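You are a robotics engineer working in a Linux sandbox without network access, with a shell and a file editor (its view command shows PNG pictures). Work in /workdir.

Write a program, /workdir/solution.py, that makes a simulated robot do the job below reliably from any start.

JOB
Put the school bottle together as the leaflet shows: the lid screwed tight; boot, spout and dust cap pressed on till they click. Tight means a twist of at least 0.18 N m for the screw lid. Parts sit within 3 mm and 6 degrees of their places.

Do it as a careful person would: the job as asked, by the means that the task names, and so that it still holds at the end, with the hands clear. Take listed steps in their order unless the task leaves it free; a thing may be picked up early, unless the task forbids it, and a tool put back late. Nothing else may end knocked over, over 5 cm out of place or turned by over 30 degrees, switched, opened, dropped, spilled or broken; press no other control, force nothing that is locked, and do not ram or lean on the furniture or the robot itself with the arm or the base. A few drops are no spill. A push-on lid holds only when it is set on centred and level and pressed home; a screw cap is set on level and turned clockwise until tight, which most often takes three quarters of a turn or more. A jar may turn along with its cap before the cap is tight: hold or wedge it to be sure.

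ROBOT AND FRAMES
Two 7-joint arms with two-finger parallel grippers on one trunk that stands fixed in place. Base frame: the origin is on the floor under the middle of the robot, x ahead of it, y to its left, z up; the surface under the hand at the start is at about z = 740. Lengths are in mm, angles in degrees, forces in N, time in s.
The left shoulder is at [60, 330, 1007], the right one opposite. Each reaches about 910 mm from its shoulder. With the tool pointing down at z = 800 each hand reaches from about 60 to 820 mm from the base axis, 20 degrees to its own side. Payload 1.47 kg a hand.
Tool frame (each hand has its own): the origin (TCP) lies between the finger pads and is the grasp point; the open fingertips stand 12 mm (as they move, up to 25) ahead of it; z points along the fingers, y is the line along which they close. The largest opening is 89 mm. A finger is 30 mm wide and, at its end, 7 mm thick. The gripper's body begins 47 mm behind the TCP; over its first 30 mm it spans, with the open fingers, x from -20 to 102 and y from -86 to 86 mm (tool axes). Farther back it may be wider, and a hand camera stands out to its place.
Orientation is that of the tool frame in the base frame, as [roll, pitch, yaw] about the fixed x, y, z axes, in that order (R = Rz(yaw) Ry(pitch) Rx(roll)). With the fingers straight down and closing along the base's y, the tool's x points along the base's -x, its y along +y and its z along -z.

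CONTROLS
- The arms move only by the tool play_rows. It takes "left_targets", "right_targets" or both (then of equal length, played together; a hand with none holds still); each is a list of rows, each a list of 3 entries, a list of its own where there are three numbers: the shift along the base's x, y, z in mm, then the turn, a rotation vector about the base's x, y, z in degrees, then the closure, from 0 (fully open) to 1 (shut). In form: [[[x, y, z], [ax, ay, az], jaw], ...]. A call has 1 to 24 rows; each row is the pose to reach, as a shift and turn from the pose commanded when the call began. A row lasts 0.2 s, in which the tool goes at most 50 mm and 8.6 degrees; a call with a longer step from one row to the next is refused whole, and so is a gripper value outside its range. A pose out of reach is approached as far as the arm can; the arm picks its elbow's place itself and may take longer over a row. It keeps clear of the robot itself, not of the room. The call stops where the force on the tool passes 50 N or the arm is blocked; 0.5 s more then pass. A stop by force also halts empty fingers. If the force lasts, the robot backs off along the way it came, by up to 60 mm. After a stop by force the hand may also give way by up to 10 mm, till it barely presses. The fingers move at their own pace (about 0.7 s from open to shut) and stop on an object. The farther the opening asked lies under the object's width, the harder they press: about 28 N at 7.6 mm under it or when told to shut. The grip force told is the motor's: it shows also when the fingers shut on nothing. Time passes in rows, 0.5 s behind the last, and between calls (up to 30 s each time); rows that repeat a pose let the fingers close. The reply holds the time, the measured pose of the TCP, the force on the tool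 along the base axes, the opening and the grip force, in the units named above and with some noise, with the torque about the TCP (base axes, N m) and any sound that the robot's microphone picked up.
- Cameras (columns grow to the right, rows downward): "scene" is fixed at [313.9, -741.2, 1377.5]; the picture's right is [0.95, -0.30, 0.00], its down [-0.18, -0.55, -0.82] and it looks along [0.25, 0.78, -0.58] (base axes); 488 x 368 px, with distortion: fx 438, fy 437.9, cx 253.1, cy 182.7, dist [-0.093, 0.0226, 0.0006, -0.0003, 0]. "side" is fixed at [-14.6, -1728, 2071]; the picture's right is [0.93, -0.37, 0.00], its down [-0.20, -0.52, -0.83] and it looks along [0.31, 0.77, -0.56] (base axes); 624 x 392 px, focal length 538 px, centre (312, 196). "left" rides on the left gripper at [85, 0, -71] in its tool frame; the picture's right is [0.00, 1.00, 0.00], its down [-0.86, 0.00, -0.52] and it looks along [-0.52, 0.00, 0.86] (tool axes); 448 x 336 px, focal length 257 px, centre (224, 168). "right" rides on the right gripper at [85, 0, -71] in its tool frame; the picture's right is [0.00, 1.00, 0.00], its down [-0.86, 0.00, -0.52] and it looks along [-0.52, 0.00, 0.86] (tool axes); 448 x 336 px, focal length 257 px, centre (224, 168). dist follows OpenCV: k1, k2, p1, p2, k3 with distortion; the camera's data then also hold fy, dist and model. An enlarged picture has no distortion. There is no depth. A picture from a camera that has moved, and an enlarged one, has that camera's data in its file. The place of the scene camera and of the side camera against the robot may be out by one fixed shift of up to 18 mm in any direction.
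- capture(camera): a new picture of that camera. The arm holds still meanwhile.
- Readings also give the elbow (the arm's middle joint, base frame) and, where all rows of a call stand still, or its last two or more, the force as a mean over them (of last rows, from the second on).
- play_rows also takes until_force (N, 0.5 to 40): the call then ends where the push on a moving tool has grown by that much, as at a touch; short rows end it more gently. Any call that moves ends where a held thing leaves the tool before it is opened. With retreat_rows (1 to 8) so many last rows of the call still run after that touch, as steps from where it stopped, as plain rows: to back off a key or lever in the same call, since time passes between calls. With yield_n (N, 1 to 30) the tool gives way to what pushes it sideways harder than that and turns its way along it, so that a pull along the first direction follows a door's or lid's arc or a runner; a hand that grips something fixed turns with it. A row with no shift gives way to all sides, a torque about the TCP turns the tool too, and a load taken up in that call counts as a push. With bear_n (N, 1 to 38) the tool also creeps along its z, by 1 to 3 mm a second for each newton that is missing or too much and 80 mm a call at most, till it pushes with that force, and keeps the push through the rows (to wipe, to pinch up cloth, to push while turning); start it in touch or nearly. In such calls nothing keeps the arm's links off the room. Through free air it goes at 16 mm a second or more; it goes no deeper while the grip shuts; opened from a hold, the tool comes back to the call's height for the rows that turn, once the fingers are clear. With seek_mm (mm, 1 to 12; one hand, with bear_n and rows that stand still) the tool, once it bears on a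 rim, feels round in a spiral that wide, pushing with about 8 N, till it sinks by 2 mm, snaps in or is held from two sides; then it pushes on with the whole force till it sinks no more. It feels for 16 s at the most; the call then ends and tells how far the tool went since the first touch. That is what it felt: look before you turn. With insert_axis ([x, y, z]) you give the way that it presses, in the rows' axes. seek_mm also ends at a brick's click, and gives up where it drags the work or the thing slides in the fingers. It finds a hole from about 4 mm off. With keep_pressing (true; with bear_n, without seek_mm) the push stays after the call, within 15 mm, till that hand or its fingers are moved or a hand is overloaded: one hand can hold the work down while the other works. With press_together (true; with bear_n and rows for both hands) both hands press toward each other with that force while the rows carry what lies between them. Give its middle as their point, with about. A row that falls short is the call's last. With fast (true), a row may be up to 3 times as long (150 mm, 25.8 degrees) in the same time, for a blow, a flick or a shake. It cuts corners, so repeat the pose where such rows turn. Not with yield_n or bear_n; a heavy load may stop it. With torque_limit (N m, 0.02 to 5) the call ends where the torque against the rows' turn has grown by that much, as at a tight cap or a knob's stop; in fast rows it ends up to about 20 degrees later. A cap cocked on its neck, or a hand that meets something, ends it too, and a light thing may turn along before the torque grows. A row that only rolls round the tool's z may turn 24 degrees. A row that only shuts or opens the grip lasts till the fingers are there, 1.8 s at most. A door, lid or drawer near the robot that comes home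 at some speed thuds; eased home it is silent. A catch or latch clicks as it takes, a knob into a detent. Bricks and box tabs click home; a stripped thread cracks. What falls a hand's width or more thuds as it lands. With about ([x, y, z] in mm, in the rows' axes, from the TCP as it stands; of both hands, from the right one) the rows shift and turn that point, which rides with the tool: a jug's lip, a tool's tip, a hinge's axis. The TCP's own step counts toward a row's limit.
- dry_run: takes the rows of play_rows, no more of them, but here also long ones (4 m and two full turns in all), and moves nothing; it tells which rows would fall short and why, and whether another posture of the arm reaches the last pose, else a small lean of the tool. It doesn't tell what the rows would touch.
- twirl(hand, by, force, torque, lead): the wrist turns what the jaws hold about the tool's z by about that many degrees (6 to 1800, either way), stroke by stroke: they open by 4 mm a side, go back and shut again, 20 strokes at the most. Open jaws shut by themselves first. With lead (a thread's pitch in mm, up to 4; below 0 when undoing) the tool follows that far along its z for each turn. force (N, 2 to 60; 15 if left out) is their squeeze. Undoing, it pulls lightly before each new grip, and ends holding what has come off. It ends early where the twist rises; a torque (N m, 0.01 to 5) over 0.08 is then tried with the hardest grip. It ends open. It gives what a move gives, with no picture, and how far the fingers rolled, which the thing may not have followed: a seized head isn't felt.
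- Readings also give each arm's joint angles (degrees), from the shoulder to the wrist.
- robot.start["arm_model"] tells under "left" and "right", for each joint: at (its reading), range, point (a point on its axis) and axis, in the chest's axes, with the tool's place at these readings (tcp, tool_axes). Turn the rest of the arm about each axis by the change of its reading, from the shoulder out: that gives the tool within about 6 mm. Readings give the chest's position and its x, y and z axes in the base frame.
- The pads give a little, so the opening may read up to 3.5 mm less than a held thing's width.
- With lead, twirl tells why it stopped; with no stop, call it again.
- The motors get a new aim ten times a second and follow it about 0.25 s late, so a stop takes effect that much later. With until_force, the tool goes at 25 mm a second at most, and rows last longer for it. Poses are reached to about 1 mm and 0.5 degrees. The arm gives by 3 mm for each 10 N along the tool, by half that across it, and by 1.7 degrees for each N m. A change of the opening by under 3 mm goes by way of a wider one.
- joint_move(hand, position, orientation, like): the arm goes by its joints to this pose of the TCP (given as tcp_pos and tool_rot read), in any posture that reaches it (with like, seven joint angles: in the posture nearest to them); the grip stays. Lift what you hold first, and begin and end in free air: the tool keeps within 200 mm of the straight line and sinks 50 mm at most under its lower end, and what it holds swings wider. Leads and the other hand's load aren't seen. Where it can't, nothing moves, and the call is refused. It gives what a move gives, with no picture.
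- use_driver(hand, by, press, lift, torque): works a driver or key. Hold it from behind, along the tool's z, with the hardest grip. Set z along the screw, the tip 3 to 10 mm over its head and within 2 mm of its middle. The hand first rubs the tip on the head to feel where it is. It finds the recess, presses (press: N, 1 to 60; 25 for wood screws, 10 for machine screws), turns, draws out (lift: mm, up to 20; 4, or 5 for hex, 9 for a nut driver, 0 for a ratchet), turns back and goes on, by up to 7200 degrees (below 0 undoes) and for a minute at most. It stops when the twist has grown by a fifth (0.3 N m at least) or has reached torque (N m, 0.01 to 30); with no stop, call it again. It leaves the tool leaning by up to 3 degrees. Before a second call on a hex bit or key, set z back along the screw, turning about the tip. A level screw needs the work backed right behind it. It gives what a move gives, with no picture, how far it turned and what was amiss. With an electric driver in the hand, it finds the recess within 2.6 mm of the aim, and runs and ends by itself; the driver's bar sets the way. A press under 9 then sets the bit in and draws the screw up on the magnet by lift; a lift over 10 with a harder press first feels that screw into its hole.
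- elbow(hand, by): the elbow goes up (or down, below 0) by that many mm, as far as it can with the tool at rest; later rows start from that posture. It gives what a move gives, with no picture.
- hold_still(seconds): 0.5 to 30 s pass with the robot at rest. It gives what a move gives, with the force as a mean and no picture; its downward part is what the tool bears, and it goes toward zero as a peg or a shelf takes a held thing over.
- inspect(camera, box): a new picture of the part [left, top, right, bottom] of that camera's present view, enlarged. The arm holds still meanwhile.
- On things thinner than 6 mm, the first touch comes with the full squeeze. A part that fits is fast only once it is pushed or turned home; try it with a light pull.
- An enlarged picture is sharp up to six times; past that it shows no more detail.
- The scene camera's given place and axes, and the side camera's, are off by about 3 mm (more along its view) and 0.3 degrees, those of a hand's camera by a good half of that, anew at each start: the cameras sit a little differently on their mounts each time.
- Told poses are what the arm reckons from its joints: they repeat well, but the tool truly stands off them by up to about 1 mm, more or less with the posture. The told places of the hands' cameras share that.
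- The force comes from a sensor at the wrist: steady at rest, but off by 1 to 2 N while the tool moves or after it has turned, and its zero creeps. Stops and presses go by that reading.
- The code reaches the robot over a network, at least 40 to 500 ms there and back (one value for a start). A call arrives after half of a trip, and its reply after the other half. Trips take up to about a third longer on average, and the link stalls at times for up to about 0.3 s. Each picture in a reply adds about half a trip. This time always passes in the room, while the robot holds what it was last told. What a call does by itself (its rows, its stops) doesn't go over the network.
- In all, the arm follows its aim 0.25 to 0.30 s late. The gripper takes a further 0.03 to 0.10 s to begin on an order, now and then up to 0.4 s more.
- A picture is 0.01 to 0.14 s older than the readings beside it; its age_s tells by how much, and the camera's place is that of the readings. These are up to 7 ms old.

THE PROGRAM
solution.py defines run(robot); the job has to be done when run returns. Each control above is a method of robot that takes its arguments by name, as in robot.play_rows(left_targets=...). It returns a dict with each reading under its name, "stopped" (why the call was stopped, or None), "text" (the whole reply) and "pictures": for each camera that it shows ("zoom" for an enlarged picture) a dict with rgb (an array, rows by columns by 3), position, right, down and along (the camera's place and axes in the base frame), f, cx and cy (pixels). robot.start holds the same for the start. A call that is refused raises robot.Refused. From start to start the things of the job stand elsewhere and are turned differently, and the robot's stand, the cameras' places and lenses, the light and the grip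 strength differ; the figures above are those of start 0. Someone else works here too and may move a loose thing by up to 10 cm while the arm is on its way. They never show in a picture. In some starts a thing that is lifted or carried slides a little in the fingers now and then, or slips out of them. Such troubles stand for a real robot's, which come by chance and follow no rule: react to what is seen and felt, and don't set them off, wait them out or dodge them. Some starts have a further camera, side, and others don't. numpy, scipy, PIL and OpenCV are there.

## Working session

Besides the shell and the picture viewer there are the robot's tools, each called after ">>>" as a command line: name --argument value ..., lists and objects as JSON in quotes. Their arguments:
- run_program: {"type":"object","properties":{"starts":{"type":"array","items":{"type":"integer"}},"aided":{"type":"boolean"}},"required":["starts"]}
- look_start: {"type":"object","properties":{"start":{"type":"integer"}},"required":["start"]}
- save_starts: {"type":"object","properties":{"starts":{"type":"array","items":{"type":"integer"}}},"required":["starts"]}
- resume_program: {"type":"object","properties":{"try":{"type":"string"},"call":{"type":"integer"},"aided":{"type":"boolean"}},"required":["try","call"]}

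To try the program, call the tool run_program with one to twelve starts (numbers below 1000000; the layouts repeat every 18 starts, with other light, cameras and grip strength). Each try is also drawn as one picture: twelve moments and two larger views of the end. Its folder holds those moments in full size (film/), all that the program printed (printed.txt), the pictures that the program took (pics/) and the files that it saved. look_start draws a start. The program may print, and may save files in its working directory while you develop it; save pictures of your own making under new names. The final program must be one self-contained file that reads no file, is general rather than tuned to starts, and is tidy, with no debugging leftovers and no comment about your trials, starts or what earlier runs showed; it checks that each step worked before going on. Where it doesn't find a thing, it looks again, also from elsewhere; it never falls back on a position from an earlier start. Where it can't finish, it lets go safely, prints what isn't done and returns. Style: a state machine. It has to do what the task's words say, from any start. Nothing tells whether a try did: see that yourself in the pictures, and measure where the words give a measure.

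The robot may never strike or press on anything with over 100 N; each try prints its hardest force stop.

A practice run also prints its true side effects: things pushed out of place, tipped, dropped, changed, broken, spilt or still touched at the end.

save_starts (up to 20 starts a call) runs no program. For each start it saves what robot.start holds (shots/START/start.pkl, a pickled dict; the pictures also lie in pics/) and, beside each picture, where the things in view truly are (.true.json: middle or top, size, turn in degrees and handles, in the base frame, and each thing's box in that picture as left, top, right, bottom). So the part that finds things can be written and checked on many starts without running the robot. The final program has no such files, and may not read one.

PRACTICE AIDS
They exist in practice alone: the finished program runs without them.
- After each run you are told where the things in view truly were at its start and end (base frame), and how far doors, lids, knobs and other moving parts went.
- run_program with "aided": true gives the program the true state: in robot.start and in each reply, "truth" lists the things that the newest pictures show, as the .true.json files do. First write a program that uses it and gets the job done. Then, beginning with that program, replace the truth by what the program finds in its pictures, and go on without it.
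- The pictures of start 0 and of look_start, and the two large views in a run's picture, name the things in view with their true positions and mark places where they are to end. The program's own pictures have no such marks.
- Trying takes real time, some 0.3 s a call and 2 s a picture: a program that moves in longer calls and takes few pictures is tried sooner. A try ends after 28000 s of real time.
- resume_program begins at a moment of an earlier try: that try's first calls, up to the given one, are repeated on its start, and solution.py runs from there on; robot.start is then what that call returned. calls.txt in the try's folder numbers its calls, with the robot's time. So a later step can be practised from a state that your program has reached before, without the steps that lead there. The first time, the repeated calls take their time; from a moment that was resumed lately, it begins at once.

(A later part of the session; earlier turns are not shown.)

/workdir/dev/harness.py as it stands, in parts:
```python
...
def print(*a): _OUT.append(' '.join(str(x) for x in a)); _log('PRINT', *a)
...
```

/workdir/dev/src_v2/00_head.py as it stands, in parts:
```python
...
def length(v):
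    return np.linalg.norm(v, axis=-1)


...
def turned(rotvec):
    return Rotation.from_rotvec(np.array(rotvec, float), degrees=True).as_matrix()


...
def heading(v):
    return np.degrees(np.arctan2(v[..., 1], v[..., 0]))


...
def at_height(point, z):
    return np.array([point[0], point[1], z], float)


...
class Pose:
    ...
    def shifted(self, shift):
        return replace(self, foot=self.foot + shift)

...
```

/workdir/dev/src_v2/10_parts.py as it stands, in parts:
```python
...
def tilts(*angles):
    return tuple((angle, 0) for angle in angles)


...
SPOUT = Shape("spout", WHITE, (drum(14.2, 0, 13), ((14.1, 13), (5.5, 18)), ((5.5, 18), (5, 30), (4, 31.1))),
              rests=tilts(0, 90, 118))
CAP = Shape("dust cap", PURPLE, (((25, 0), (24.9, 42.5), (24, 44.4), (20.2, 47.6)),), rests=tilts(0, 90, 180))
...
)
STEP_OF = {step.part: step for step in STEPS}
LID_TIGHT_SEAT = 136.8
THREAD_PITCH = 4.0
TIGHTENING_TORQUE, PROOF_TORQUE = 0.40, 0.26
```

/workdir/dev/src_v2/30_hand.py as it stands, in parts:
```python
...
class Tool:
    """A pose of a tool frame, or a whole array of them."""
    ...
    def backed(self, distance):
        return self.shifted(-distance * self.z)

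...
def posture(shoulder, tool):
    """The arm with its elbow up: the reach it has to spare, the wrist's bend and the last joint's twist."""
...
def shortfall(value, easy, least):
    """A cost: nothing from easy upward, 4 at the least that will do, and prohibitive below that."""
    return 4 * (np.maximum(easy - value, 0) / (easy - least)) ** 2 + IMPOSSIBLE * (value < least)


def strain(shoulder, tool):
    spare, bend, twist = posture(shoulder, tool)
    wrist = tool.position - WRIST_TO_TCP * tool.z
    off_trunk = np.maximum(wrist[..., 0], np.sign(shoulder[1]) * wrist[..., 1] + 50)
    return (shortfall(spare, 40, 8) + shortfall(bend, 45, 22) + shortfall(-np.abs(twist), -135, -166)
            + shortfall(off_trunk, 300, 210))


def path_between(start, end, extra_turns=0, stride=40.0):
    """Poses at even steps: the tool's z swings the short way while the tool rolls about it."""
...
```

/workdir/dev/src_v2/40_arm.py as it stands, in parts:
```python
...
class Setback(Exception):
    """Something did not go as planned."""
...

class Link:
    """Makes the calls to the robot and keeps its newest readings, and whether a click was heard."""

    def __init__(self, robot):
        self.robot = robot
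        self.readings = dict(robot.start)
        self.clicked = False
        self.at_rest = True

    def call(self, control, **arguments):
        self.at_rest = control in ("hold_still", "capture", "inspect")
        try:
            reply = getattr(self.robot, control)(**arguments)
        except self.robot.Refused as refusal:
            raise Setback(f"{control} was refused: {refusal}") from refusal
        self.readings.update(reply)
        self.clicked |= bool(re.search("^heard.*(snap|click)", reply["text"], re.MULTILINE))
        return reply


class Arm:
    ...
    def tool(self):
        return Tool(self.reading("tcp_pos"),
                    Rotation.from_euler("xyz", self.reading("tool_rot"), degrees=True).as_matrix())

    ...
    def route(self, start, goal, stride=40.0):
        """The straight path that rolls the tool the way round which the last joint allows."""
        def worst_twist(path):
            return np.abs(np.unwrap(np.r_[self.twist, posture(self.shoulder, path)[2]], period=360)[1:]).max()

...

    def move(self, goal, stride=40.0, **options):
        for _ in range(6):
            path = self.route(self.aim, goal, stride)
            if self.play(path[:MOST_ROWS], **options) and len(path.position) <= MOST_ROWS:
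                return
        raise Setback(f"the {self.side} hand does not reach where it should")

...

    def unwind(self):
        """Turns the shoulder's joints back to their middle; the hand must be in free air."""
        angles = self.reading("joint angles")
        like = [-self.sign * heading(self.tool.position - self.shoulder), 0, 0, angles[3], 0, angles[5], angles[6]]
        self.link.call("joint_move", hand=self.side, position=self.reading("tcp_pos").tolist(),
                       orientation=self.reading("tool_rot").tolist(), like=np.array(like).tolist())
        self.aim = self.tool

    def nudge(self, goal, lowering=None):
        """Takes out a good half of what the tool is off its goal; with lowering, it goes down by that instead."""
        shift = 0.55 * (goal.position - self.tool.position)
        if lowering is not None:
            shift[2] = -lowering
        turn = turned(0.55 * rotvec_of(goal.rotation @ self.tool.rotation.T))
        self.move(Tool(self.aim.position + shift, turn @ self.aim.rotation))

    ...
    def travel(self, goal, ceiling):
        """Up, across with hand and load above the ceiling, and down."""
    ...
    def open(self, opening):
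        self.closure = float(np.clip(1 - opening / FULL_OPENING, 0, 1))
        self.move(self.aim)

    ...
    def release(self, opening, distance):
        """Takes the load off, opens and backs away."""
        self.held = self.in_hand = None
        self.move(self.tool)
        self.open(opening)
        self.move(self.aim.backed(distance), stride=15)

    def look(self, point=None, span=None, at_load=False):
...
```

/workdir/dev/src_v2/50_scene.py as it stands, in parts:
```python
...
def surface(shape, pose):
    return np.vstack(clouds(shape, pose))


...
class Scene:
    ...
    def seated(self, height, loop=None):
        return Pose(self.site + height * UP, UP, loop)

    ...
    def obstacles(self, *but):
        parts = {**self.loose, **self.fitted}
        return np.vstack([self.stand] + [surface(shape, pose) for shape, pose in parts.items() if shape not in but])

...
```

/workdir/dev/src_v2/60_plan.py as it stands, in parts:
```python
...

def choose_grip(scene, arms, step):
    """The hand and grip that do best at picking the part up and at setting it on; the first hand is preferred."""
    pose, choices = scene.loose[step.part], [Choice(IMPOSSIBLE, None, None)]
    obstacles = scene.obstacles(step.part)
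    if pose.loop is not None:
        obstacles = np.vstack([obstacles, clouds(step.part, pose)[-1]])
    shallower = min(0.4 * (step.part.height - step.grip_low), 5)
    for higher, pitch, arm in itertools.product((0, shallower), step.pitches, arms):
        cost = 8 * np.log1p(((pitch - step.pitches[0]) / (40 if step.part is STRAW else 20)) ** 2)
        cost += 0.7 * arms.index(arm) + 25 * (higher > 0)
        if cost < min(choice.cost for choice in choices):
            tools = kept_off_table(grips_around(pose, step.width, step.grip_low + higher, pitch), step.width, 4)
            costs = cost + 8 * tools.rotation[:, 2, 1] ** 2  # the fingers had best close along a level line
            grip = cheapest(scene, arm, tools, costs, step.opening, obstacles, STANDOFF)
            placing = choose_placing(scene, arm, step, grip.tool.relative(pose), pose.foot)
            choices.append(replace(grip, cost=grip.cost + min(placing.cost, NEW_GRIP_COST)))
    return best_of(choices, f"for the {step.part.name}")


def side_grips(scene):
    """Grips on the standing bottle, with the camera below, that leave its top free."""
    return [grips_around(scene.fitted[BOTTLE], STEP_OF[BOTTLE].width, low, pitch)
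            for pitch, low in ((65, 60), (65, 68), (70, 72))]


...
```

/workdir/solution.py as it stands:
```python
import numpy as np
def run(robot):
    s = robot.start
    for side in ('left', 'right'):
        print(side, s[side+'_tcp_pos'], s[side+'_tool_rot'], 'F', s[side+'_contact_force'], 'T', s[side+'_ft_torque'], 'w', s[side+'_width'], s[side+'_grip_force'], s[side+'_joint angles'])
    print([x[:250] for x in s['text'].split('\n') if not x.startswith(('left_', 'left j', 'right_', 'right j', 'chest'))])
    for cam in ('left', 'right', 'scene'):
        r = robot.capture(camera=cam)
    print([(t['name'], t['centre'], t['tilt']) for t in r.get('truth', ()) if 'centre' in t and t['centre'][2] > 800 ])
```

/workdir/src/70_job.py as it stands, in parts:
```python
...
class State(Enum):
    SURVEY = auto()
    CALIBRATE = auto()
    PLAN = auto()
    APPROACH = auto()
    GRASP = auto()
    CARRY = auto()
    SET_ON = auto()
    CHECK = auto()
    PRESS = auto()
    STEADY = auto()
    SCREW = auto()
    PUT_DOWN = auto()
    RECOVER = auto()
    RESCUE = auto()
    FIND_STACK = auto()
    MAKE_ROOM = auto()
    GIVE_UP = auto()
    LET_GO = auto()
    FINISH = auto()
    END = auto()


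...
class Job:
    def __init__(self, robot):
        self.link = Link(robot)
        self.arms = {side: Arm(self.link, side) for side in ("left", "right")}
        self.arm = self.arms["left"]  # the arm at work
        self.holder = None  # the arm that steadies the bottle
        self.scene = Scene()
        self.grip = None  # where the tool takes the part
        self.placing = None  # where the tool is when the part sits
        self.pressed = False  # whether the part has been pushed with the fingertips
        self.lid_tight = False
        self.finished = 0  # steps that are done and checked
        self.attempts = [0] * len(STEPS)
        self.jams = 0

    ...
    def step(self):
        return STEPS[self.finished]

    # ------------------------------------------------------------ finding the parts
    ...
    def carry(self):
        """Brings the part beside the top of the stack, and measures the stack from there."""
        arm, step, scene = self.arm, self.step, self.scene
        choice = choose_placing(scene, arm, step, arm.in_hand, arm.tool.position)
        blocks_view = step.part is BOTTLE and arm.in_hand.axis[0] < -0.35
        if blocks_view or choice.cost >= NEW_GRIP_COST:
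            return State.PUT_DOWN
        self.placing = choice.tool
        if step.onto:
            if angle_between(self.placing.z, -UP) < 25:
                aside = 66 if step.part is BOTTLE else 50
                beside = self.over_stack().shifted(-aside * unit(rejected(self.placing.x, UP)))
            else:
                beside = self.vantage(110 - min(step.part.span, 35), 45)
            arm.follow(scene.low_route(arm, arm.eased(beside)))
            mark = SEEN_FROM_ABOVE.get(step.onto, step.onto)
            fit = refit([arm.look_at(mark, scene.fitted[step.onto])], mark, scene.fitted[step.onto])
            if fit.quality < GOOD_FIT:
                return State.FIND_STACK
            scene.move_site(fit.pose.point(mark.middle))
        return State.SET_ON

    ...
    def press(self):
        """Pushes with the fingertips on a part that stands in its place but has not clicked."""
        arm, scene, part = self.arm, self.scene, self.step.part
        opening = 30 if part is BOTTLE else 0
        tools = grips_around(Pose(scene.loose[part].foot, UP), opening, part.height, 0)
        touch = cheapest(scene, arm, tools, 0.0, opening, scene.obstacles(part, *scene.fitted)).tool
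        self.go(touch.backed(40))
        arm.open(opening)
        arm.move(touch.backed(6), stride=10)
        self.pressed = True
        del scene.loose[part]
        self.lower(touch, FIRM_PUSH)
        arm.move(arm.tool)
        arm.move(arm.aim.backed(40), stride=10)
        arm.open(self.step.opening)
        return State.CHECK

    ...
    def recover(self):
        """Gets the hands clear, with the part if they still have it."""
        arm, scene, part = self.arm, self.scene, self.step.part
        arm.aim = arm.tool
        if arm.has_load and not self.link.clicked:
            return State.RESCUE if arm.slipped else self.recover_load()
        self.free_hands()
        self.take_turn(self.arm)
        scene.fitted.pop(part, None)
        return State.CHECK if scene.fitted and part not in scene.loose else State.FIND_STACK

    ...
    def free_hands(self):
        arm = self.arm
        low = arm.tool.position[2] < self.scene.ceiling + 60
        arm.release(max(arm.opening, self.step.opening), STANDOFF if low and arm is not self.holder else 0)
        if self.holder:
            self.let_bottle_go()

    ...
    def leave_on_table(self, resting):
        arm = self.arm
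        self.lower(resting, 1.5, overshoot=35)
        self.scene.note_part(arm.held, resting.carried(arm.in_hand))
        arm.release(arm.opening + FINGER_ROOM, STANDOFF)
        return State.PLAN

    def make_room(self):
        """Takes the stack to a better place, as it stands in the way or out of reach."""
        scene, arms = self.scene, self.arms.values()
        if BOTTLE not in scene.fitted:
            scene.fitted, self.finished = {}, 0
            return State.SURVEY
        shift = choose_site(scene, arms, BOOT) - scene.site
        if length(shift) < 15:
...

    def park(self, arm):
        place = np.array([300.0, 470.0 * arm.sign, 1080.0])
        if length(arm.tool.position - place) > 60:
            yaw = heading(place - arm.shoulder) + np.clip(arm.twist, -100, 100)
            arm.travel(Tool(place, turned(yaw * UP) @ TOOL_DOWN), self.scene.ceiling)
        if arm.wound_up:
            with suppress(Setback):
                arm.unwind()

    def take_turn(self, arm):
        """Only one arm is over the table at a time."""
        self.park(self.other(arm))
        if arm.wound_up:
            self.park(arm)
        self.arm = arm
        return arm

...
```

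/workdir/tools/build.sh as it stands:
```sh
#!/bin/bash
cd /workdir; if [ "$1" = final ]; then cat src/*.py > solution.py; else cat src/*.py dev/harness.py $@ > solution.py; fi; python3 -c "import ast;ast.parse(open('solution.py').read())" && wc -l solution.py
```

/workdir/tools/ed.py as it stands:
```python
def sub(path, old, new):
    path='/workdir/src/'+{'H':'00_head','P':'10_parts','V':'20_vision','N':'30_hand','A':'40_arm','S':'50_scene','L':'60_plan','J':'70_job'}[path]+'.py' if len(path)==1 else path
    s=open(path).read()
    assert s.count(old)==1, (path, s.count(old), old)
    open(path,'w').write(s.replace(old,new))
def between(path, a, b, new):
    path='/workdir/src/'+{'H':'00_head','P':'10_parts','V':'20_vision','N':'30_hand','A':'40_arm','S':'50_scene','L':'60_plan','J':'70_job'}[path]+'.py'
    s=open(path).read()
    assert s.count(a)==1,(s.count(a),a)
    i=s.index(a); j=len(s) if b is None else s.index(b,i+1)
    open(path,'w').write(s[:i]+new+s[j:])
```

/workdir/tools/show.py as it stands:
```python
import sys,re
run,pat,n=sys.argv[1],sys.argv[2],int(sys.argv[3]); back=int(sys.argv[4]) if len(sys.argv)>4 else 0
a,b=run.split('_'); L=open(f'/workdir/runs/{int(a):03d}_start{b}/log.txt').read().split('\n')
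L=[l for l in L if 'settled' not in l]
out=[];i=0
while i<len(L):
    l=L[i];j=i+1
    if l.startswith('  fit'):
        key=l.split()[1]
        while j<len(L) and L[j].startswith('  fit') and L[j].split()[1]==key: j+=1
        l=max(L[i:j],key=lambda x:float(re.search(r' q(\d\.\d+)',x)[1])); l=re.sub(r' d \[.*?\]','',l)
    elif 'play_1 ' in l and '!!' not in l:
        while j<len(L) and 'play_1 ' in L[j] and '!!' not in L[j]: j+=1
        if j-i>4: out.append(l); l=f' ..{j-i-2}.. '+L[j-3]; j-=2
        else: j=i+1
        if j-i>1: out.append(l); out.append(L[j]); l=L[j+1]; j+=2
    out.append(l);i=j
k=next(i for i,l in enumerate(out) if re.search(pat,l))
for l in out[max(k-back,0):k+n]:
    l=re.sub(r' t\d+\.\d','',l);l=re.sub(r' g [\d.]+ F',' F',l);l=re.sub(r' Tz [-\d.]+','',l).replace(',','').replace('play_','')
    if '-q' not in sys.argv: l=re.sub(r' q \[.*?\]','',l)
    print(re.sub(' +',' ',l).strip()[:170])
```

>>> resume_program --try "041_start206" --call 584 --aided true

```text
start 206: the program ran to its end; ended at 824 s after 3 calls; force stops 0; side effects: none; picture: runs/047_start206/film.png
truly, at the start (base frame, mm): bottle boot middle [478.0, 146.0, 753.0], turned -139.0 degrees; carry ring middle [474.0, -141.0, 762.0], turned -166.0 degrees; drinking straw middle [628.0, -153.0, 763.0], turned 50.0 degrees; sealing ring middle [560.0, -119.0, 760.0], turned 105.0 degrees; school bottle middle [494.0, -4.0, 813.0], turned -87.0 degrees; screw lid middle [586.0, 87.0, 761.0], turned 155.0 degrees; drinking spout middle [360.0, 3.0, 755.0], turned -51.0 degrees; dust cap middle [671.0, 53.0, 764.0], turned 119.0 degrees; drying stand middle [555.0, -120.0, 770.0], turned -76.0 degrees; plait tassel middle [673.0, 422.0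, 754.0], turned -90.0 degrees; moon ornament middle [666.0, 500.0, 750.0], turned -90.0 degrees; jewellery tray middle [713.0, 455.0, 745.0], turned -90.0 degrees; large head jewel middle [753.0, 415.0, 750.0], turned -90.0 degrees
truly, at the end (base frame, mm): bottle boot middle [526.0, 24.0, 772.0], turned -179.0 degrees; carry ring middle [514.0, -95.0, 770.0], turned -180.0 degrees; school bottle middle [526.0, -41.0, 773.0], turned 1.0 degrees; screw lid middle [527.0, -120.0, 773.0], turned 1.0 degrees; drinking spout middle [486.0, -194.0, 751.0], turned 126.0 degrees; dust cap middle [671.0, 53.0, 764.0], turned 119.0 degrees
left [300.1, 470.5, 1080.4] [179.9, 0.0, 92.1] F [0.0, 0.1, 0.2] T [-0.03, 0.01, 0.09] w 88.3 0.0 [-5.2, -41.5, -16.5, 131.9, -10.8, 88.4, 74.8]
right [202.7, -318.9, 982.1] [179.9, 0.1, 97.9] F [0.2, 0.4, -0.3] T [-0.07, 0.04, 0.03] w 88.7 0.0 [5.0, -75.5, -0.2, 162.1, -0.3, 93.3, -93.0]
['clock: 823.3', "right hand out of reach, approached as far as the arm can: row 1 (row 1: the arm would meet the robot's body; short by 33.0 mm and 1.0 degrees)"]
[]
```

>>> resume_program --try "041_start206" --call 850 --aided true

```text
start 206: the program ran to its end; ended at 1202 s after 3 calls; force stops 0; side effects: none; picture: runs/048_start206/film.png
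truly, at the start (base frame, mm): bottle boot middle [478.0, 146.0, 753.0], turned -139.0 degrees; carry ring middle [474.0, -141.0, 762.0], turned -166.0 degrees; drinking straw middle [628.0, -153.0, 763.0], turned 50.0 degrees; sealing ring middle [560.0, -119.0, 760.0], turned 105.0 degrees; school bottle middle [494.0, -4.0, 813.0], turned -87.0 degrees; screw lid middle [586.0, 87.0, 761.0], turned 155.0 degrees; drinking spout middle [360.0, 3.0, 755.0], turned -51.0 degrees; dust cap middle [671.0, 53.0, 764.0], turned 119.0 degrees; drying stand middle [555.0, -120.0, 770.0], turned -76.0 degrees; plait tassel middle [673.0, 422.0, 754.0], turned -90.0 degrees; moon ornament middle [666.0, 500.0, 750.0], turned -90.0 degrees; jewellery tray middle [713.0, 455.0, 745.0], turned -90.0 degrees; large head jewel middle [753.0, 415.0, 750.0], turned -90.0 degrees
truly, at the end (base frame, mm): bottle boot middle [526.0, 24.0, 772.0], turned -179.0 degrees; carry ring middle [514.0, -95.0, 770.0], turned -180.0 degrees; school bottle middle [526.0, -41.0, 773.0], turned 1.0 degrees; screw lid middle [527.0, -120.0, 773.0], turned 1.0 degrees; drinking spout middle [486.0, -194.0, 751.0], turned 126.0 degrees; dust cap middle [671.0, 53.0, 764.0], turned 119.0 degrees
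left [300.8, 469.0, 1080.0] [-180.0, -0.2, 89.4] F [0.2, -0.1, 0.2] T [0.01, 0.03, 0.09] w 88.3 0.0 [-4.7, -41.6, -16.5, 131.9, -11.0, 88.4, 72.5]
right [199.3, -323.0, 985.9] [-180.0, 0.0, -180.0] F [-1.0, 0.2, -0.1] T [-0.06, -0.17, 0.01] w 88.7 0.1 [-12.0, -77.0, 7.9, 161.3, 7.7, 95.5, 170.5]
['clock: 1200.9', "right hand out of reach, approached as far as the arm can: row 1 (row 1: the arm would meet the robot's body; short by 0.0 mm and 8.0 degrees)"]
[]
```

```bash
cd /workdir && cat dev/x6.py | head -50; cat > tools/e.py <<'EOF'
from ed import *
sub(P, "rests=tilts(0, 90, 118))", "rests=tilts(0, 90, 118, 180))")
sub(P, "STEP_OF = {step.part: step for step in STEPS}\n", "STEP_OF = {step.part: step for step in STEPS}\nSTRAW_BY_TUBE = replace(STEP_OF[STRAW], width=8, grip_low=84)\n")
sub(N, """    return (shortfall(spare, 40, 8) + shortfall(bend, 45, 22) + shortfall(-np.abs(twist), -135, -166)
            + shortfall(off_trunk, 300, 210))""", """    off_shoulder = length((tool.backed(100).position - shoulder)[..., :2])
    return (shortfall(spare, 40, 8) + shortfall(bend, 45, 22) + shortfall(-np.abs(twist), -135, -166)
            + shortfall(off_trunk, 300, 210) + shortfall(off_shoulder, 230, 200))""")
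sub(A, '''class Link:''', '''class OutOfReach(Setback):
    """The arm has stopped short of its goal."""


class Link:''')
sub(A, '''raise Setback(f"the {self.side} hand does not reach''', '''raise OutOfReach(f"the {self.side} hand does not reach''')
between(A, "    def unwind(self):", "    def nudge(", '''    def unwind(self, goal):
        """Goes by the joints to a posture with the elbow on top; the hand must be in free air."""
        twist = posture(self.shoulder, goal)[2]
        like = np.array([-self.sign * heading(goal.position - self.shoulder), -40, 0, 130, 0, 85, self.sign * twist])
        angles = Rotation.from_matrix(goal.rotation).as_euler("xyz", degrees=True)
        self.link.call("joint_move", hand=self.side, position=goal.position.tolist(), orientation=angles.tolist(),
                       like=like.tolist())
        self.aim = self.tool

''')
sub(A, '''        """Takes the load off, opens and backs away."""''', '''        """Takes the load off, opens and backs away; level fingers first rise off what they may rest on."""''')
sub(A, '''        self.open(opening)
        self.move(self.aim.backed(distance), stride=15)''', '''        self.open(opening)
        self.move(self.aim.shifted(5 * length(self.aim.z[:2]) * UP))
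        self.move(self.aim.backed(distance), stride=15)''')
sub(L, '''def choose_grip(scene, arms, step):''', '''def choose_grip(scene, arms, step, *ignored):''')
sub(L, '''    obstacles = scene.obstacles(step.part)
    if pose.loop''', '''    obstacles = scene.obstacles(step.part, *ignored)
    if pose.loop''')
sub(L, '''def side_grips(scene):''', '''def choose_errand(scene, arms, step):
    """What to lay aside so that a hand gets at a hemmed-in part: the straw by its tube, or a part in the way."""
    def can_grip(*arguments):
        with suppress(NoRoom):
            return choose_grip(scene, arms, *arguments)

    if step.part not in scene.loose or can_grip(step):
        return None
    if step.part is STRAW and can_grip(STRAW_BY_TUBE):
        return STRAW_BY_TUBE
    point = scene.loose[step.part].point(step.grip_low)
    movable = sorted((shape for shape in scene.loose if shape is not step.part and can_grip(STEP_OF[shape])),
                     key=lambda shape: length(surface(shape, scene.loose[shape]) - point).min())
    return next((STEP_OF[shape] for count, shape in enumerate(movable, 1) if can_grip(step, *movable[:count])), None)


def side_grips(scene):''')
sub(J, "    MAKE_ROOM = auto()\n", "    MAKE_ROOM = auto()\n    MOVE_STACK = auto()\n")
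sub(J, "        self.grip = None  # where", "        self.errand = None  # a step whose part is only to be laid aside\n        self.grip = None  # where")
sub(J, "        return STEPS[self.finished]\n", "        return self.errand or STEPS[self.finished]\n")
sub(J, "        if blocks_view or choice.cost", "        if self.errand or blocks_view or choice.cost")
sub(J, '''        arm, scene, part = self.arm, self.scene, self.step.part
        arm.aim = arm.tool
''', '''        arm, scene, part = self.arm, self.scene, STEPS[self.finished].part
        arm.aim = arm.tool
''')
sub(J, '''        self.free_hands()
        self.take_turn(self.arm)
''', '''        self.free_hands()
        self.errand = None
        self.take_turn(self.arm)
''')
sub(J, '''        arm.release(arm.opening + FINGER_ROOM, STANDOFF)
        return State.PLAN

    def make_room(self):
''', '''        arm.release(arm.opening + FINGER_ROOM, STANDOFF)
        self.errand = None
        return State.PLAN

    def make_room(self):
        self.errand, self.pressed = choose_errand(self.scene, list(self.arms.values()), STEPS[self.finished]), False
        return State.PLAN if self.errand else State.MOVE_STACK

    def move_stack(self):
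''')
between(J, "    def park(self, arm):", "    def take_turn(", '''    def park(self, arm):
        place = np.array([300.0, 470.0 * arm.sign, 1080.0])
        yaw = heading(place - arm.shoulder) + np.clip(arm.twist, -100, 100)
        goal = Tool(place, turned(yaw * UP) @ TOOL_DOWN)
        try:
            if length(arm.tool.position - place) > 60:
                arm.travel(goal, self.scene.ceiling)
        except OutOfReach:
            arm.move(Tool(at_height(arm.tool.position, self.scene.ceiling + 170), arm.tool.rotation))
            arm.unwind(goal)
        if arm.wound_up:
            with suppress(Setback):
                arm.unwind(goal)

''')
EOF
cd tools && cat ed.py && python3 e.py && cd .. && tools/build.sh final && python3 tools/lint.py && grep -n -A12 "def unwind" solution.py | tail -5 && grep -n -A18 "def park" solution.py | tail -6
```

```text
# dev: leave the bottle hanging by its neck, three ways; stop after the bottle step
_carry6 = Job.carry; _n6 = [0]
def _c6(self):
    arm = self.arm
    if self.step.part is BOTTLE and _n6[0] < 3 and arm.load.tilt < 5:
        _n6[0] += 1
        arm.move(arm.aim.shifted(-26 * UP), stride=6)
        held, arm.held = arm.held, None
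        arm.open(75)
        ang = (0, 14, -13)[_n6[0] - 1]
        t = arm.aim.shifted((28, 33, 38)[_n6[0] - 1] * UP); tip = t.position + 20 * t.z
        R = turned(t.rotation @ [0, ang, 0])
        arm.move(Tool(tip + R @ (t.position - tip), R @ t.rotation)); arm.open(0)
        if ang:
            arm.move(arm.aim.shifted(16 * UP), stride=6); arm.move(t.shifted(16 * UP))
        if ang < 0:
            d = at_height(self.scene.site - t.position, 0)
            arm.move(arm.aim.shifted(unit(d) * (length(d) - 75)), stride=5, until_force=5)
        arm.held = held
        raise Setback('dev slip')
    return _carry6(self)
Job.carry = _c6
_adv6 = Job.advance
def _a6(self):
    s = _adv6(self)
    return State.FINISH if self.finished >= 2 else s
Job.advance = _a6
def sub(path, old, new):
    path='/workdir/src/'+{'H':'00_head','P':'10_parts','V':'20_vision','N':'30_hand','A':'40_arm','S':'50_scene','L':'60_plan','J':'70_job'}[path]+'.py' if len(path)==1 else path
    s=open(path).read()
    assert s.count(old)==1, (path, s.count(old), old)
    open(path,'w').write(s.replace(old,new))
def between(path, a, b, new):
    path='/workdir/src/'+{'H':'00_head','P':'10_parts','V':'20_vision','N':'30_hand','A':'40_arm','S':'50_scene','L':'60_plan','J':'70_job'}[path]+'.py'
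    s=open(path).read()
    assert s.count(a)==1,(s.count(a),a)
    i=s.index(a); j=len(s) if b is None else s.index(b,i+1)
    open(path,'w').write(s[:i]+new+s[j:])Traceback (most recent call last):
  File "/workdir/tools/e.py", line 2, in <module>
    sub(P, "rests=tilts(0, 90, 118))", "rests=tilts(0, 90, 118, 180))")
        ^
NameError: name 'P' is not defined
```

```bash
cd /workdir/tools && echo "
H,P,V,N,A,S,L,J='HPVNASLJ'" >> ed.py && python3 e.py && cat > e.py <<'EOF'
from ed import *
sub(J, '''            arm.move(Tool(at_height(arm.tool.position, self.scene.ceiling + 170), arm.tool.rotation))
            arm.unwind(goal)
''', '''            with suppress(OutOfReach):
                arm.move(Tool(at_height(arm.tool.position, STATION_HEIGHT), arm.tool.rotation))
            if arm.tool.position[2] < self.scene.ceiling + 90:
                raise
            arm.unwind(goal)
''')
between(A, "        def worst_twist(path):", "    def move(self", '''        def worst_twist(turns):
            twists = np.unwrap(np.r_[self.twist, posture(self.shoulder, paths[turns])[2]], period=360)
            return np.abs(twists[1:]).max() + 12 * abs(turns)

        paths = {turns: path_between(start, goal, turns, stride) for turns in (0, -1, 1)}
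        return paths[min(paths, key=worst_twist)]

''')
EOF
python3 e.py && cd .. && tools/build.sh final && python3 tools/lint.py && grep -n -A12 "def unwind" solution.py | tail -5 && grep -n -A22 "def park" solution.py; cat dev/r1.py | head -30
```

```text
1894 solution.py
never loaded: ['_', '__getitem__', '__init__']
triple blanks 0
[(1322, '    def run(self):'), (1893, 'def run(robot):'), (1894, '    Job(robot).run()')]
852-
853-    def nudge(self, goal, lowering=None):
854-        """Takes out a good half of what the tool is off its goal; with lowering, it goes down by that instead."""
855-        shift = 0.55 * (goal.position - self.tool.position)
856-        if lowering is not None:
1852:    def park(self, arm):
1853-        place = np.array([300.0, 470.0 * arm.sign, 1080.0])
1854-        yaw = heading(place - arm.shoulder) + np.clip(arm.twist, -100, 100)
1855-        goal = Tool(place, turned(yaw * UP) @ TOOL_DOWN)
1856-        try:
1857-            if length(arm.tool.position - place) > 60:
1858-                arm.travel(goal, self.scene.ceiling)
1859-        except OutOfReach:
1860-            with suppress(OutOfReach):
1861-                arm.move(Tool(at_height(arm.tool.position, STATION_HEIGHT), arm.tool.rotation))
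1862-            if arm.tool.position[2] < self.scene.ceiling + 90:
1863-                raise
1864-            arm.unwind(goal)
1865-        if arm.wound_up:
1866-            with suppress(Setback):
1867-                arm.unwind(goal)
1868-
1869-    def take_turn(self, arm):
1870-        """Only one arm is over the table at a time."""
1871-        self.park(self.other(arm))
1872-        if arm.wound_up:
1873-            self.park(arm)
1874-        self.arm = arm

def run(robot):
    j = Job(robot); arm = j.arms['right']; j.park(j.arms['left'])
    for k, (x, y) in enumerate(((509, -102), (438.5, -130.5))):
        p = np.array([x, y, 757.])
        for d, yaw, pitch in ((45, 112, 30),):
            R = turned(yaw * UP) @ turned([0, -pitch, 0]) @ turned(180 * UP) @ TOOL_DOWN
            arm.travel(Tool(p - d * R[:, 2] + 25 * UP - 40 * bearing(float(yaw)), R), 960)
            arm.look(p, 30)
```

```bash
cd /workdir && cat > dev/x7.py <<'EOF'
# dev: resume with the boot already standing at a known site
_init7 = Job.__init__
def _i7(self, robot):
    _init7(self, robot); self.finished = 1; self.scene.site = np.array([472., -43, 740]); self.scene.fitted[BOOT] = self.scene.seated(0)
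    self.scene.loose[BOTTLE] = Pose(np.array([471., 90, 740]), UP)
Job.__init__ = _i7
_adv7 = Job.advance
def _a7(self):
    s = _adv7(self)
    return State.FINISH if self.finished >= 4 else s
Job.advance = _a7
EOF
tools/build.sh dev/x7.py
```

```text
1964 solution.py
```

>>> resume_program --try "041_start202" --call 163 --aided true

```text
start 202: the program ran to its end; ended at 628 s after 260 calls; force stops 0; side effects: none; picture: runs/049_start202/film.png
truly, at the start (base frame, mm): bottle boot middle [472.0, -43.0, 753.0], turned 139.0 degrees; carry ring middle [407.0, -211.0, 762.0], turned -171.0 degrees; drinking straw middle [696.0, -98.0, 753.0], turned 158.0 degrees; sealing ring middle [495.0, -197.0, 760.0], turned 99.0 degrees; school bottle middle [752.0, -250.0, 813.0], turned -86.0 degrees; screw lid middle [638.0, 123.0, 761.0], turned -106.0 degrees; drinking spout middle [605.0, 8.0, 755.0], turned -143.0 degrees; dust cap middle [572.0, -66.0, 764.0], turned 174.0 degrees; drying stand middle [490.0, -197.0, 770.0], turned -81.0 degrees; plait tassel middle [723.0, 322.0, 754.0], turned -90.0 degrees; moon ornament middle [716.0, 400.0, 750.0], turned -90.0 degrees
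truly, at the end (base frame, mm): bottle boot middle [472.0, -43.0, 753.0], turned 140.0 degrees; carry ring middle [458.0, -43.0, 871.0], turned 179.0 degrees; drinking straw middle [473.0, -43.0, 837.0], turned 56.0 degrees; sealing ring middle [495.0, -197.0, 760.0], turned 99.0 degrees; school bottle middle [472.0, -43.0, 818.0], turned 30.0 degrees; screw lid middle [638.0, 123.0, 761.0], turned -106.0 degrees; drinking spout middle [605.0, 8.0, 755.0], turned -143.0 degrees; dust cap middle [500.0, 79.0, 764.0], turned 164.0 degrees
PLAN: no hand finds room or reach for the straw; Not done: sealing ring, lid, spout, dust cap.
```

```bash
cd /workdir && head -16 runs/049_start202/log.txt | cut -c1-250; python3 tools/show.py 49_202 "MAKE_ROOM" 50 2 -q | cut -c1-200 | head -70
```

```text
SURVEY bottle left #0 t258.4
    #1 t259.5 r play_14 [437.7, 53.6, 998.7] [-133.6, -14.4, -27.5] w 72.4 g 0.0 F [0.8, 0.0, 0.7] Tz 0.32 q [96, 87, -116, 120, -59, -94, -175] !! right hand out of reach, approached as far as the arm can: row 1 (row 1: joint 6, 7 at its end (1 is a
    #2 t260.6 r play_14 [437.6, 53.6, 998.8] [-133.6, -14.3, -27.5] w 72.4 g 0.0 F [0.8, 0.1, 0.7] Tz 0.31 q [96, 87, -116, 120, -59, -94, -175] !! right hand out of reach, approached as far as the arm can: row 1 (row 1: joint 6, 7 at its end (1 is a
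    #3 t261.6 r play_14 [436.3, 52.6, 1000.1] [-134.1, -14.5, -27.4] w 72.4 g 0.0 F [0.8, 0.1, 0.7] Tz 0.31 q [96, 87, -116, 120, -60, -94, -175] !! right hand out of reach, approached as far as the arm can: row 1 (row 1: joint 6, 7 at its end (1 is 
    #4 t262.6 r play_14 [436.4, 52.6, 1000.1] [-134.1, -14.5, -27.4] w 72.4 g 0.1 F [0.8, 0.0, 0.7] Tz 0.32 q [96, 87, -116, 120, -60, -94, -175] !! right hand out of reach, approached as far as the arm can: row 1 (row 1: joint 6, 7 at its end (1 is 
    #5 t263.7 r play_14 [436.4, 52.6, 1000.1] [-134.1, -14.5, -27.4] w 72.4 g 0.1 F [0.8, 0.1, 0.7] Tz 0.32 q [96, 87, -116, 120, -60, -94, -175] !! right hand out of reach, approached as far as the arm can: row 1 (row 1: joint 6, 7 at its end (1 is 
    #6 t264.7 r play_14 [436.6, 51.4, 1000.0] [-134.6, -14.8, -27.3] w 72.4 g 0.0 F [0.8, -0.1, 0.8] Tz 0.33 q [96, 87, -116, 120, -61, -95, -175] !! right hand out of reach, approached as far as the arm can: row 1 (row 1: joint 6, 7 at its end (1 is
    #7 t266.1 r play_3 [435.4, 52.2, 1100.2] [-134.6, -14.7, -27.2] w 72.4 g 0.0 F [0.6, 0.4, 0.6] Tz 0.28 q [98, 67, -119, 106, -78, -88, -172]
    #8 t271.2 r joint0 [299.6, -469.7, 1080.2] [179.9, 0.0, 69.6] w 72.4 g 0.0 F [0.1, 0.0, 0.1] Tz 0.02 q [-28, -39, -1, 132, 0, 87, -99]
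    #9 t272.4 l play_1 [300.1, 470.1, 1080.0] [-179.9, 0.0, 130.2] w 88.8 g 0.2 F [0.6, -0.5, -0.1] Tz 0.0 q [-5, -41, -16, 131, -10, 88, 112]
    #10 t275.8 l play_9 [519.5, 231.5, 1100.3] [-179.9, -0.4, 90.3] w 88.8 g 0.1 F [0.7, -0.9, -0.3] Tz -0.01 q [11, -1, 0, 96, 0, 85, 102]
  fit0 #13 bottle q0.80 n190 at [473.   89.1 812.8] tilt 0.0 d [-0.9 -3.3  0.  -0.  -0.  -0. ] err [ 2.  -0.9 -0.2] true tilt 0
  fit1 #13 bottle q0.54 n241 at [468.5  63.3 767.6] tilt 85.8 d [ 0.4  0.9 -0.4  4.  -1.2  6.5] err [ -2.5 -26.7 -45.4] true tilt 0
  fit2 #13 bottle q0.38 n218 at [464.1  44.1 768.2] tilt 89.9 d [ 2.5 -1.6  0.2 -0.1  0.   4. ] err [ -6.9 -45.9 -44.8] true tilt 0
  fit3 #14 straw q0.98 n232 at [635.2 -89.9 753.9] tilt 82.4 d [-3.4  3.2  0.5  0.5  0.4 -4.2] err [2.2 0.1 0.9] true tilt 83
  fit4 #15 sealing ring q1.00 n112 at [ 497.5 -197.7  759.6] tilt 0.0 d [ 1.1  1.2 -0.  -0.  -0.   0. ] err [ 2.5 -0.7 -0.4] true tilt 0
PLAN straw left #173
PRINT PLAN: no hand finds room or reach for the straw
MAKE_ROOM straw left #173
PLAN straw left #173
APPROACH straw left #173
#174 l 1 [411.8 -77.4 945.2] [-179.9 0.0 30.0] w 67.2 F [0.2 0.0 0.0] q [27 15 24 102 -7 63 84]
#175 l 5 [577.9 -64.4 931.1] [179.9 4.0 30.2] w 67.2 F [0.2 -0.6 0.2] q [23 42 20 64 -10 76 72]
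#176 l 3 [578.0 -65.3 850.4] [179.8 3.9 30.2] w 67.2 F [0.4 -0.1 0.1] q [23 45 19 72 -11 65 72]
fit60 #178 dust cap q0.85 n213 at [570.7 -67.8 762.5] tilt 0.0 err [ 0.7 -0.8 -1.5] true tilt 0
GRASP straw left #178
#179 l 1 [574.7 -66.1 842.2] [179.8 3.8 30.2] w 67.2 F [0.2 0.1 0.1] q [23 45 19 74 -11 64 72]
#180 l 12 [571.6 -67.3 783.4] [179.9 3.9 30.2] w 67.2 F [0.0 0.1 0.0] q [24 49 18 76 -12 57 73]
fit61 #182 dust cap q0.90 n214 at [570.8 -67.9 763.5] tilt 0.0 err [ 0.8 -0.9 -0.5] true tilt 0
#183 l 1 [571.6 -67.6 779.2] [179.9 3.9 30.2] w 67.2 F [-0.2 -0.1 0.1] q [24 49 18 76 -12 56 73]
#184 l 1 [571.7 -67.6 779.6] [179.8 3.9 30.2] w 49.6 F [0.1 0.0 0.0] q [24 49 18 76 -12 56 73]
#185 l 5 [571.6 -67.5 805.6] [179.8 3.9 30.2] w 49.6 F [0.3 0.2 -0.2] q [24 47 18 76 -11 59 73]
CARRY straw left #185
PUT_DOWN straw left #185
#186 l 9 [500.6 79.8 799.9] [-179.9 3.9 20.2] w 49.6 F [0.1 -0.4 -0.1] q [6 24 22 116 -9 43 54]
#187 l 1 [500.9 80.6 797.6] [180.0 4.0 20.2] w 49.6 F [0.1 -0.3 -0.2] q [6 24 22 116 -9 43 54]
..13.. #199 l 1 [500.6 79.6 779.7] [179.9 3.9 19.9] w 49.6 F [0.2 -0.1 0.6] q [7 26 21 117 -10 41 55]
#200 l 1 [500.5 79.5 779.6] [179.9 3.9 19.9] w 66.8 F [-0.1 0.0 0.1] q [7 26 21 117 -10 41 55]
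#201 l 1 [500.6 79.5 779.7] [179.9 3.9 19.9] w 66.8 F [0.1 -0.1 0.2] q [7 26 21 117 -10 41 55]
#202 l 5 [504.9 81.2 849.7] [179.9 3.9 19.9] w 66.8 F [0.2 0.2 0.1] q [5 19 23 114 -5 50 52]
PLAN straw left #202
APPROACH straw left #202
#203 l 1 [505.2 80.9 850.1] [179.9 3.9 19.9] w 28.8 F [-0.1 0.1 0.0] q [5 19 23 114 -5 50 52]
#204 l 3 [504.5 81.1 940.4] [179.9 3.9 19.9] w 28.8 F [0.1 0.2 -0.1] q [5 11 24 107 -2 64 50]
#205 l 11 [594.7 -38.9 940.5] [-170.1 7.3 -64.3] w 28.8 F [0.0 -0.2 0.1] q [21 44 31 62 -33 83 -14]
#206 l 3 [594.1 -39.0 846.6] [-170.0 7.4 -64.3] w 28.8 F [-0.1 0.3 0.0] q [20 48 29 71 -35 71 -9]
fit62 #208 straw q0.94 n203 at [634.3 -90.6 753.9] tilt 82.8 err [ 1.3 -0.6 0.9] true tilt 83
GRASP straw left #208
#209 l 1 [593.6 -36.1 837.5] [-170.0 7.3 -64.3] w 28.8 F [0.1 0.2 0.3] q [19 48 28 73 -35 69 -9]
#210 l 12 [599.1 -25.1 780.4] [-170.0 7.4 -64.3] w 28.8 F [-0.3 0.0 0.0] q [18 52 28 75 -39 64 -7]
fit63 #212 straw q0.89 n178 at [633.7 -90.5 754.2] tilt 83.0 err [ 0.7 -0.5 1.2] true tilt 83
#213 l 1 [600.0 -27.5 777.7] [-169.8 6.6 -64.2] w 28.8 F [-0.1 0.2 0.3] q [18 52 28 76 -39 62 -7]
#214 l 1 [599.9 -27.5 777.5] [-169.8 6.7 -64.2] w 12.0 F [-0.2 0.1 0.1] q [18 52 28 76 -39 62 -7]
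#215 l 5 [599.7 -26.6 803.7] [-169.9 6.7 -64.2] w 12.0 F [0.0 -0.1 -0.2] q [17 50 29 75 -38 65 -8]
CARRY straw left #215
#216 l 17 [442.9 -8.6 964.4] [-179.9 -0.1 -49.9] w 11.6 F [0.1 0.3 -0.1] q [6 9 37 107 -6 64 -3]
fit64 #218 bottle's mouth q0.96 n67 at [473. -43.4 890.3] tilt 0.0 err [ 1. -0.4 -0.3] true tilt 0
SET_ON straw left #218
#219 l 21 [462.9 -26.3 1040.5] [122.3 54.4 47.2] w 11.6 F [0.3 0.2 0.1] q [5 -11 25 137 110 42 23]
#220 l 6 [468.0 -29.6 1060.9] [145.7 89.5 75.5] w 11.6 F [0.4 -0.2 0.7] q [6 -7 20 141 126 59 37]
fit71 #222 straw q0.88 n181 at [473.4 -45.3 988.1] tilt 0.9 err [ 0.4 -1.3 0.1] true tilt 0
#223 l 5 [467.5 -29.0 1043.0] [150.0 89.5 79.8] w 11.6 F [0.0 -0.2 -0.1] q [6 -5 19 141 127 61 34]
#224 l 1 [467.5 -29.2 1044.7] [-169.0 89.3 121.2] w 11.6 F [0.2 -0.4 -0.4] q [6 -6 20 141 127 60 34]
..27.. #250 l 1 [467.9 -28.2 910.2] [176.2 89.5 106.1] w 11.6 F [-0.7 -0.3 2.6] q [5 17 18 141 129 70 13]
#251 l 1 [467.9 -28.2 910.1] [177.2 89.5 107.0] w 28.4 F [-0.3 -0.3 -0.1] q [5 17 18 141 129 70 13]
#252 l 1 [467.9 -28.2 914.3] [178.3 89.4 108.2] w 28.4 F [-0.1 -0.1 0.0] q [5 16 18 141 129 70 14]
#253 l 5 [443.7 37.8 914.7] [176.2 89.4 106.1] w 28.4 F [0.0 -0.3 -0.2] q [0 9 13 150 121 76 15]
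CHECK straw left #253
```

```bash
cd /workdir && for f in 2 3 4 5; do echo "== x$f"; cat dev/x$f.py | cut -c1-200 | head -24; done
```

```text
== x2

# ======== practice only: open the fingers on the way, once for each listed part
_DROP = {'bottle': 1, 'carry ring': 1, 'straw': 1, 'sealing ring': 1, 'lid': 1, 'spout': 1, 'dust cap': 1}
_follow0 = Arm.follow; _U = {}
def _follow(self, waypoints):
    name = self.held.name if self.held else None
    if _DROP.get(name):
        if 'rng' not in _U: _U['rng'] = np.random.default_rng(int(abs(sum(self.link.robot.start['pictures']['left']['rgb'].astype(int).ravel()[::97]))))
        if name not in _U: _U[name] = _U['rng'].uniform(-0.2, 1.35)
        u = _U[name]
        if u > 1: _U[name] = 1.0
        else:
            _DROP[name] -= 1
            n = int(np.ceil(max(u, 0) * len(waypoints)))
            if n: _follow0(self, waypoints[:n])
            print(f'[drop {name} {self.held.lowest(self.tool.carried(self.in_hand)) - TABLE_Z:.0f}]')
            self.open(self.opening + 12); self.move(self.aim.backed(5)); self.open(0)
            raise Setback('dropped')
    _follow0(self, waypoints)
Arm.follow = _follow
== x3

# ======== practice only: first lay parts on their side or turn them over
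_plan0 = Job.plan; _rest0 = choose_resting; _DONE = set()
def _lay(job, tilt, pitches):
    global choose_resting
    def forced(scene, arm, spot):
        part, choices = arm.held, []
        for sign in (-1, 1):
            tools = placings(part, arm.in_hand, part.resting(spot, turned([0, sign * tilt, 0]) @ UP))
            tips = tools[0].outward(corners(hand_boxes(arm.opening))[0])
            tools = tools.shifted(UP * np.clip(TABLE_Z - tips[:, 2].min(), 0, 10))
            choices.append(cheapest(scene, arm, tools, 0, STEP_OF[part].opening, scene.obstacles(), STANDOFF))
        return best_of(choices, "forced")
    choice = choose_grip(job.scene, list(job.arms.values()), replace(job.step, pitches=pitches))
    job.take_turn(choice.arm); job.grip = choice.tool
    if job.approach() is not State.GRASP: job.approach()
    job.grasp()
    choose_resting = forced
    try: job.put_down()
    finally: choose_resting = _rest0
    print(f'[laid {job.step.part.name} {tilt}]')
def _plan(self):
    part = self.step.part
    if part in (BOTTLE, LID, SPOUT, CAP) and part not in _DONE and part in self.scene.loose:
== x4

def _plan(self):
    if CAP not in _DONE:
        _DONE.add(CAP); self.scene.site = self.scene.loose[BOOT].foot
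        for k, tilt in ((7, 179.9), (5, 179.9)):
            self.finished = k
            _lay(self, 90, (-60, -45)); _lay(self, tilt, (120, 125))
            self.survey()
            self.examine(self.step.part, Fit(self.scene.loose[self.step.part], None, 0, 0))
            for _ in range(2):
                if self.scene.loose[self.step.part].tilt < 10: break
                _plan0(self)
                if self.approach() is not State.GRASP: _plan0(self); self.approach()
                self.grasp(); self.put_down()
        return State.FINISH
    return State.FINISH
Job.plan = _plan
== x5

# ======== practice only: no hearing, a wrong belief about the stack's place, one needless undoing
_ONCE = set()
def _astray(name, parts):
    f0 = getattr(Job, name)
    def f(self):
        key = (name, self.step.part)
        if self.step.part in parts and key not in _ONCE:
            _ONCE.add(key); self.scene.move_site(self.scene.site + 70 * bearing(100.0 * len(_ONCE))); print(f'[astray {name}]')
        return f0(self)
    setattr(Job, name, f)
_astray('carry', (RING, STRAW, SEAL, CAP)); _astray('steady', (LID,))
```

```bash
cd /workdir && cat > dev/x8.py <<'EOF'

# dev: lay the straw aside by its tube once
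_plan8 = Job.plan; _n8 = [0]
def _p8(self):
    if self.step.part is STRAW and not _n8[0] and STRAW in self.scene.loose:
        _n8[0] = 1; self.errand = STRAW_BY_TUBE; print('[tube]')
    return _plan8(self)
Job.plan = _p8
EOF
sed -e "s/^_DROP = .*/_DROP = {'straw': 1, 'lid': 1, 'spout': 1, 'dust cap': 1}/" -e "s/if _DROP.get(name):/if _DROP.get(name) and self.opening > 10:/" dev/x2.py > dev/x9.py; tools/build.sh dev/x8.py dev/x9.py
```

```text
1981 solution.py
```

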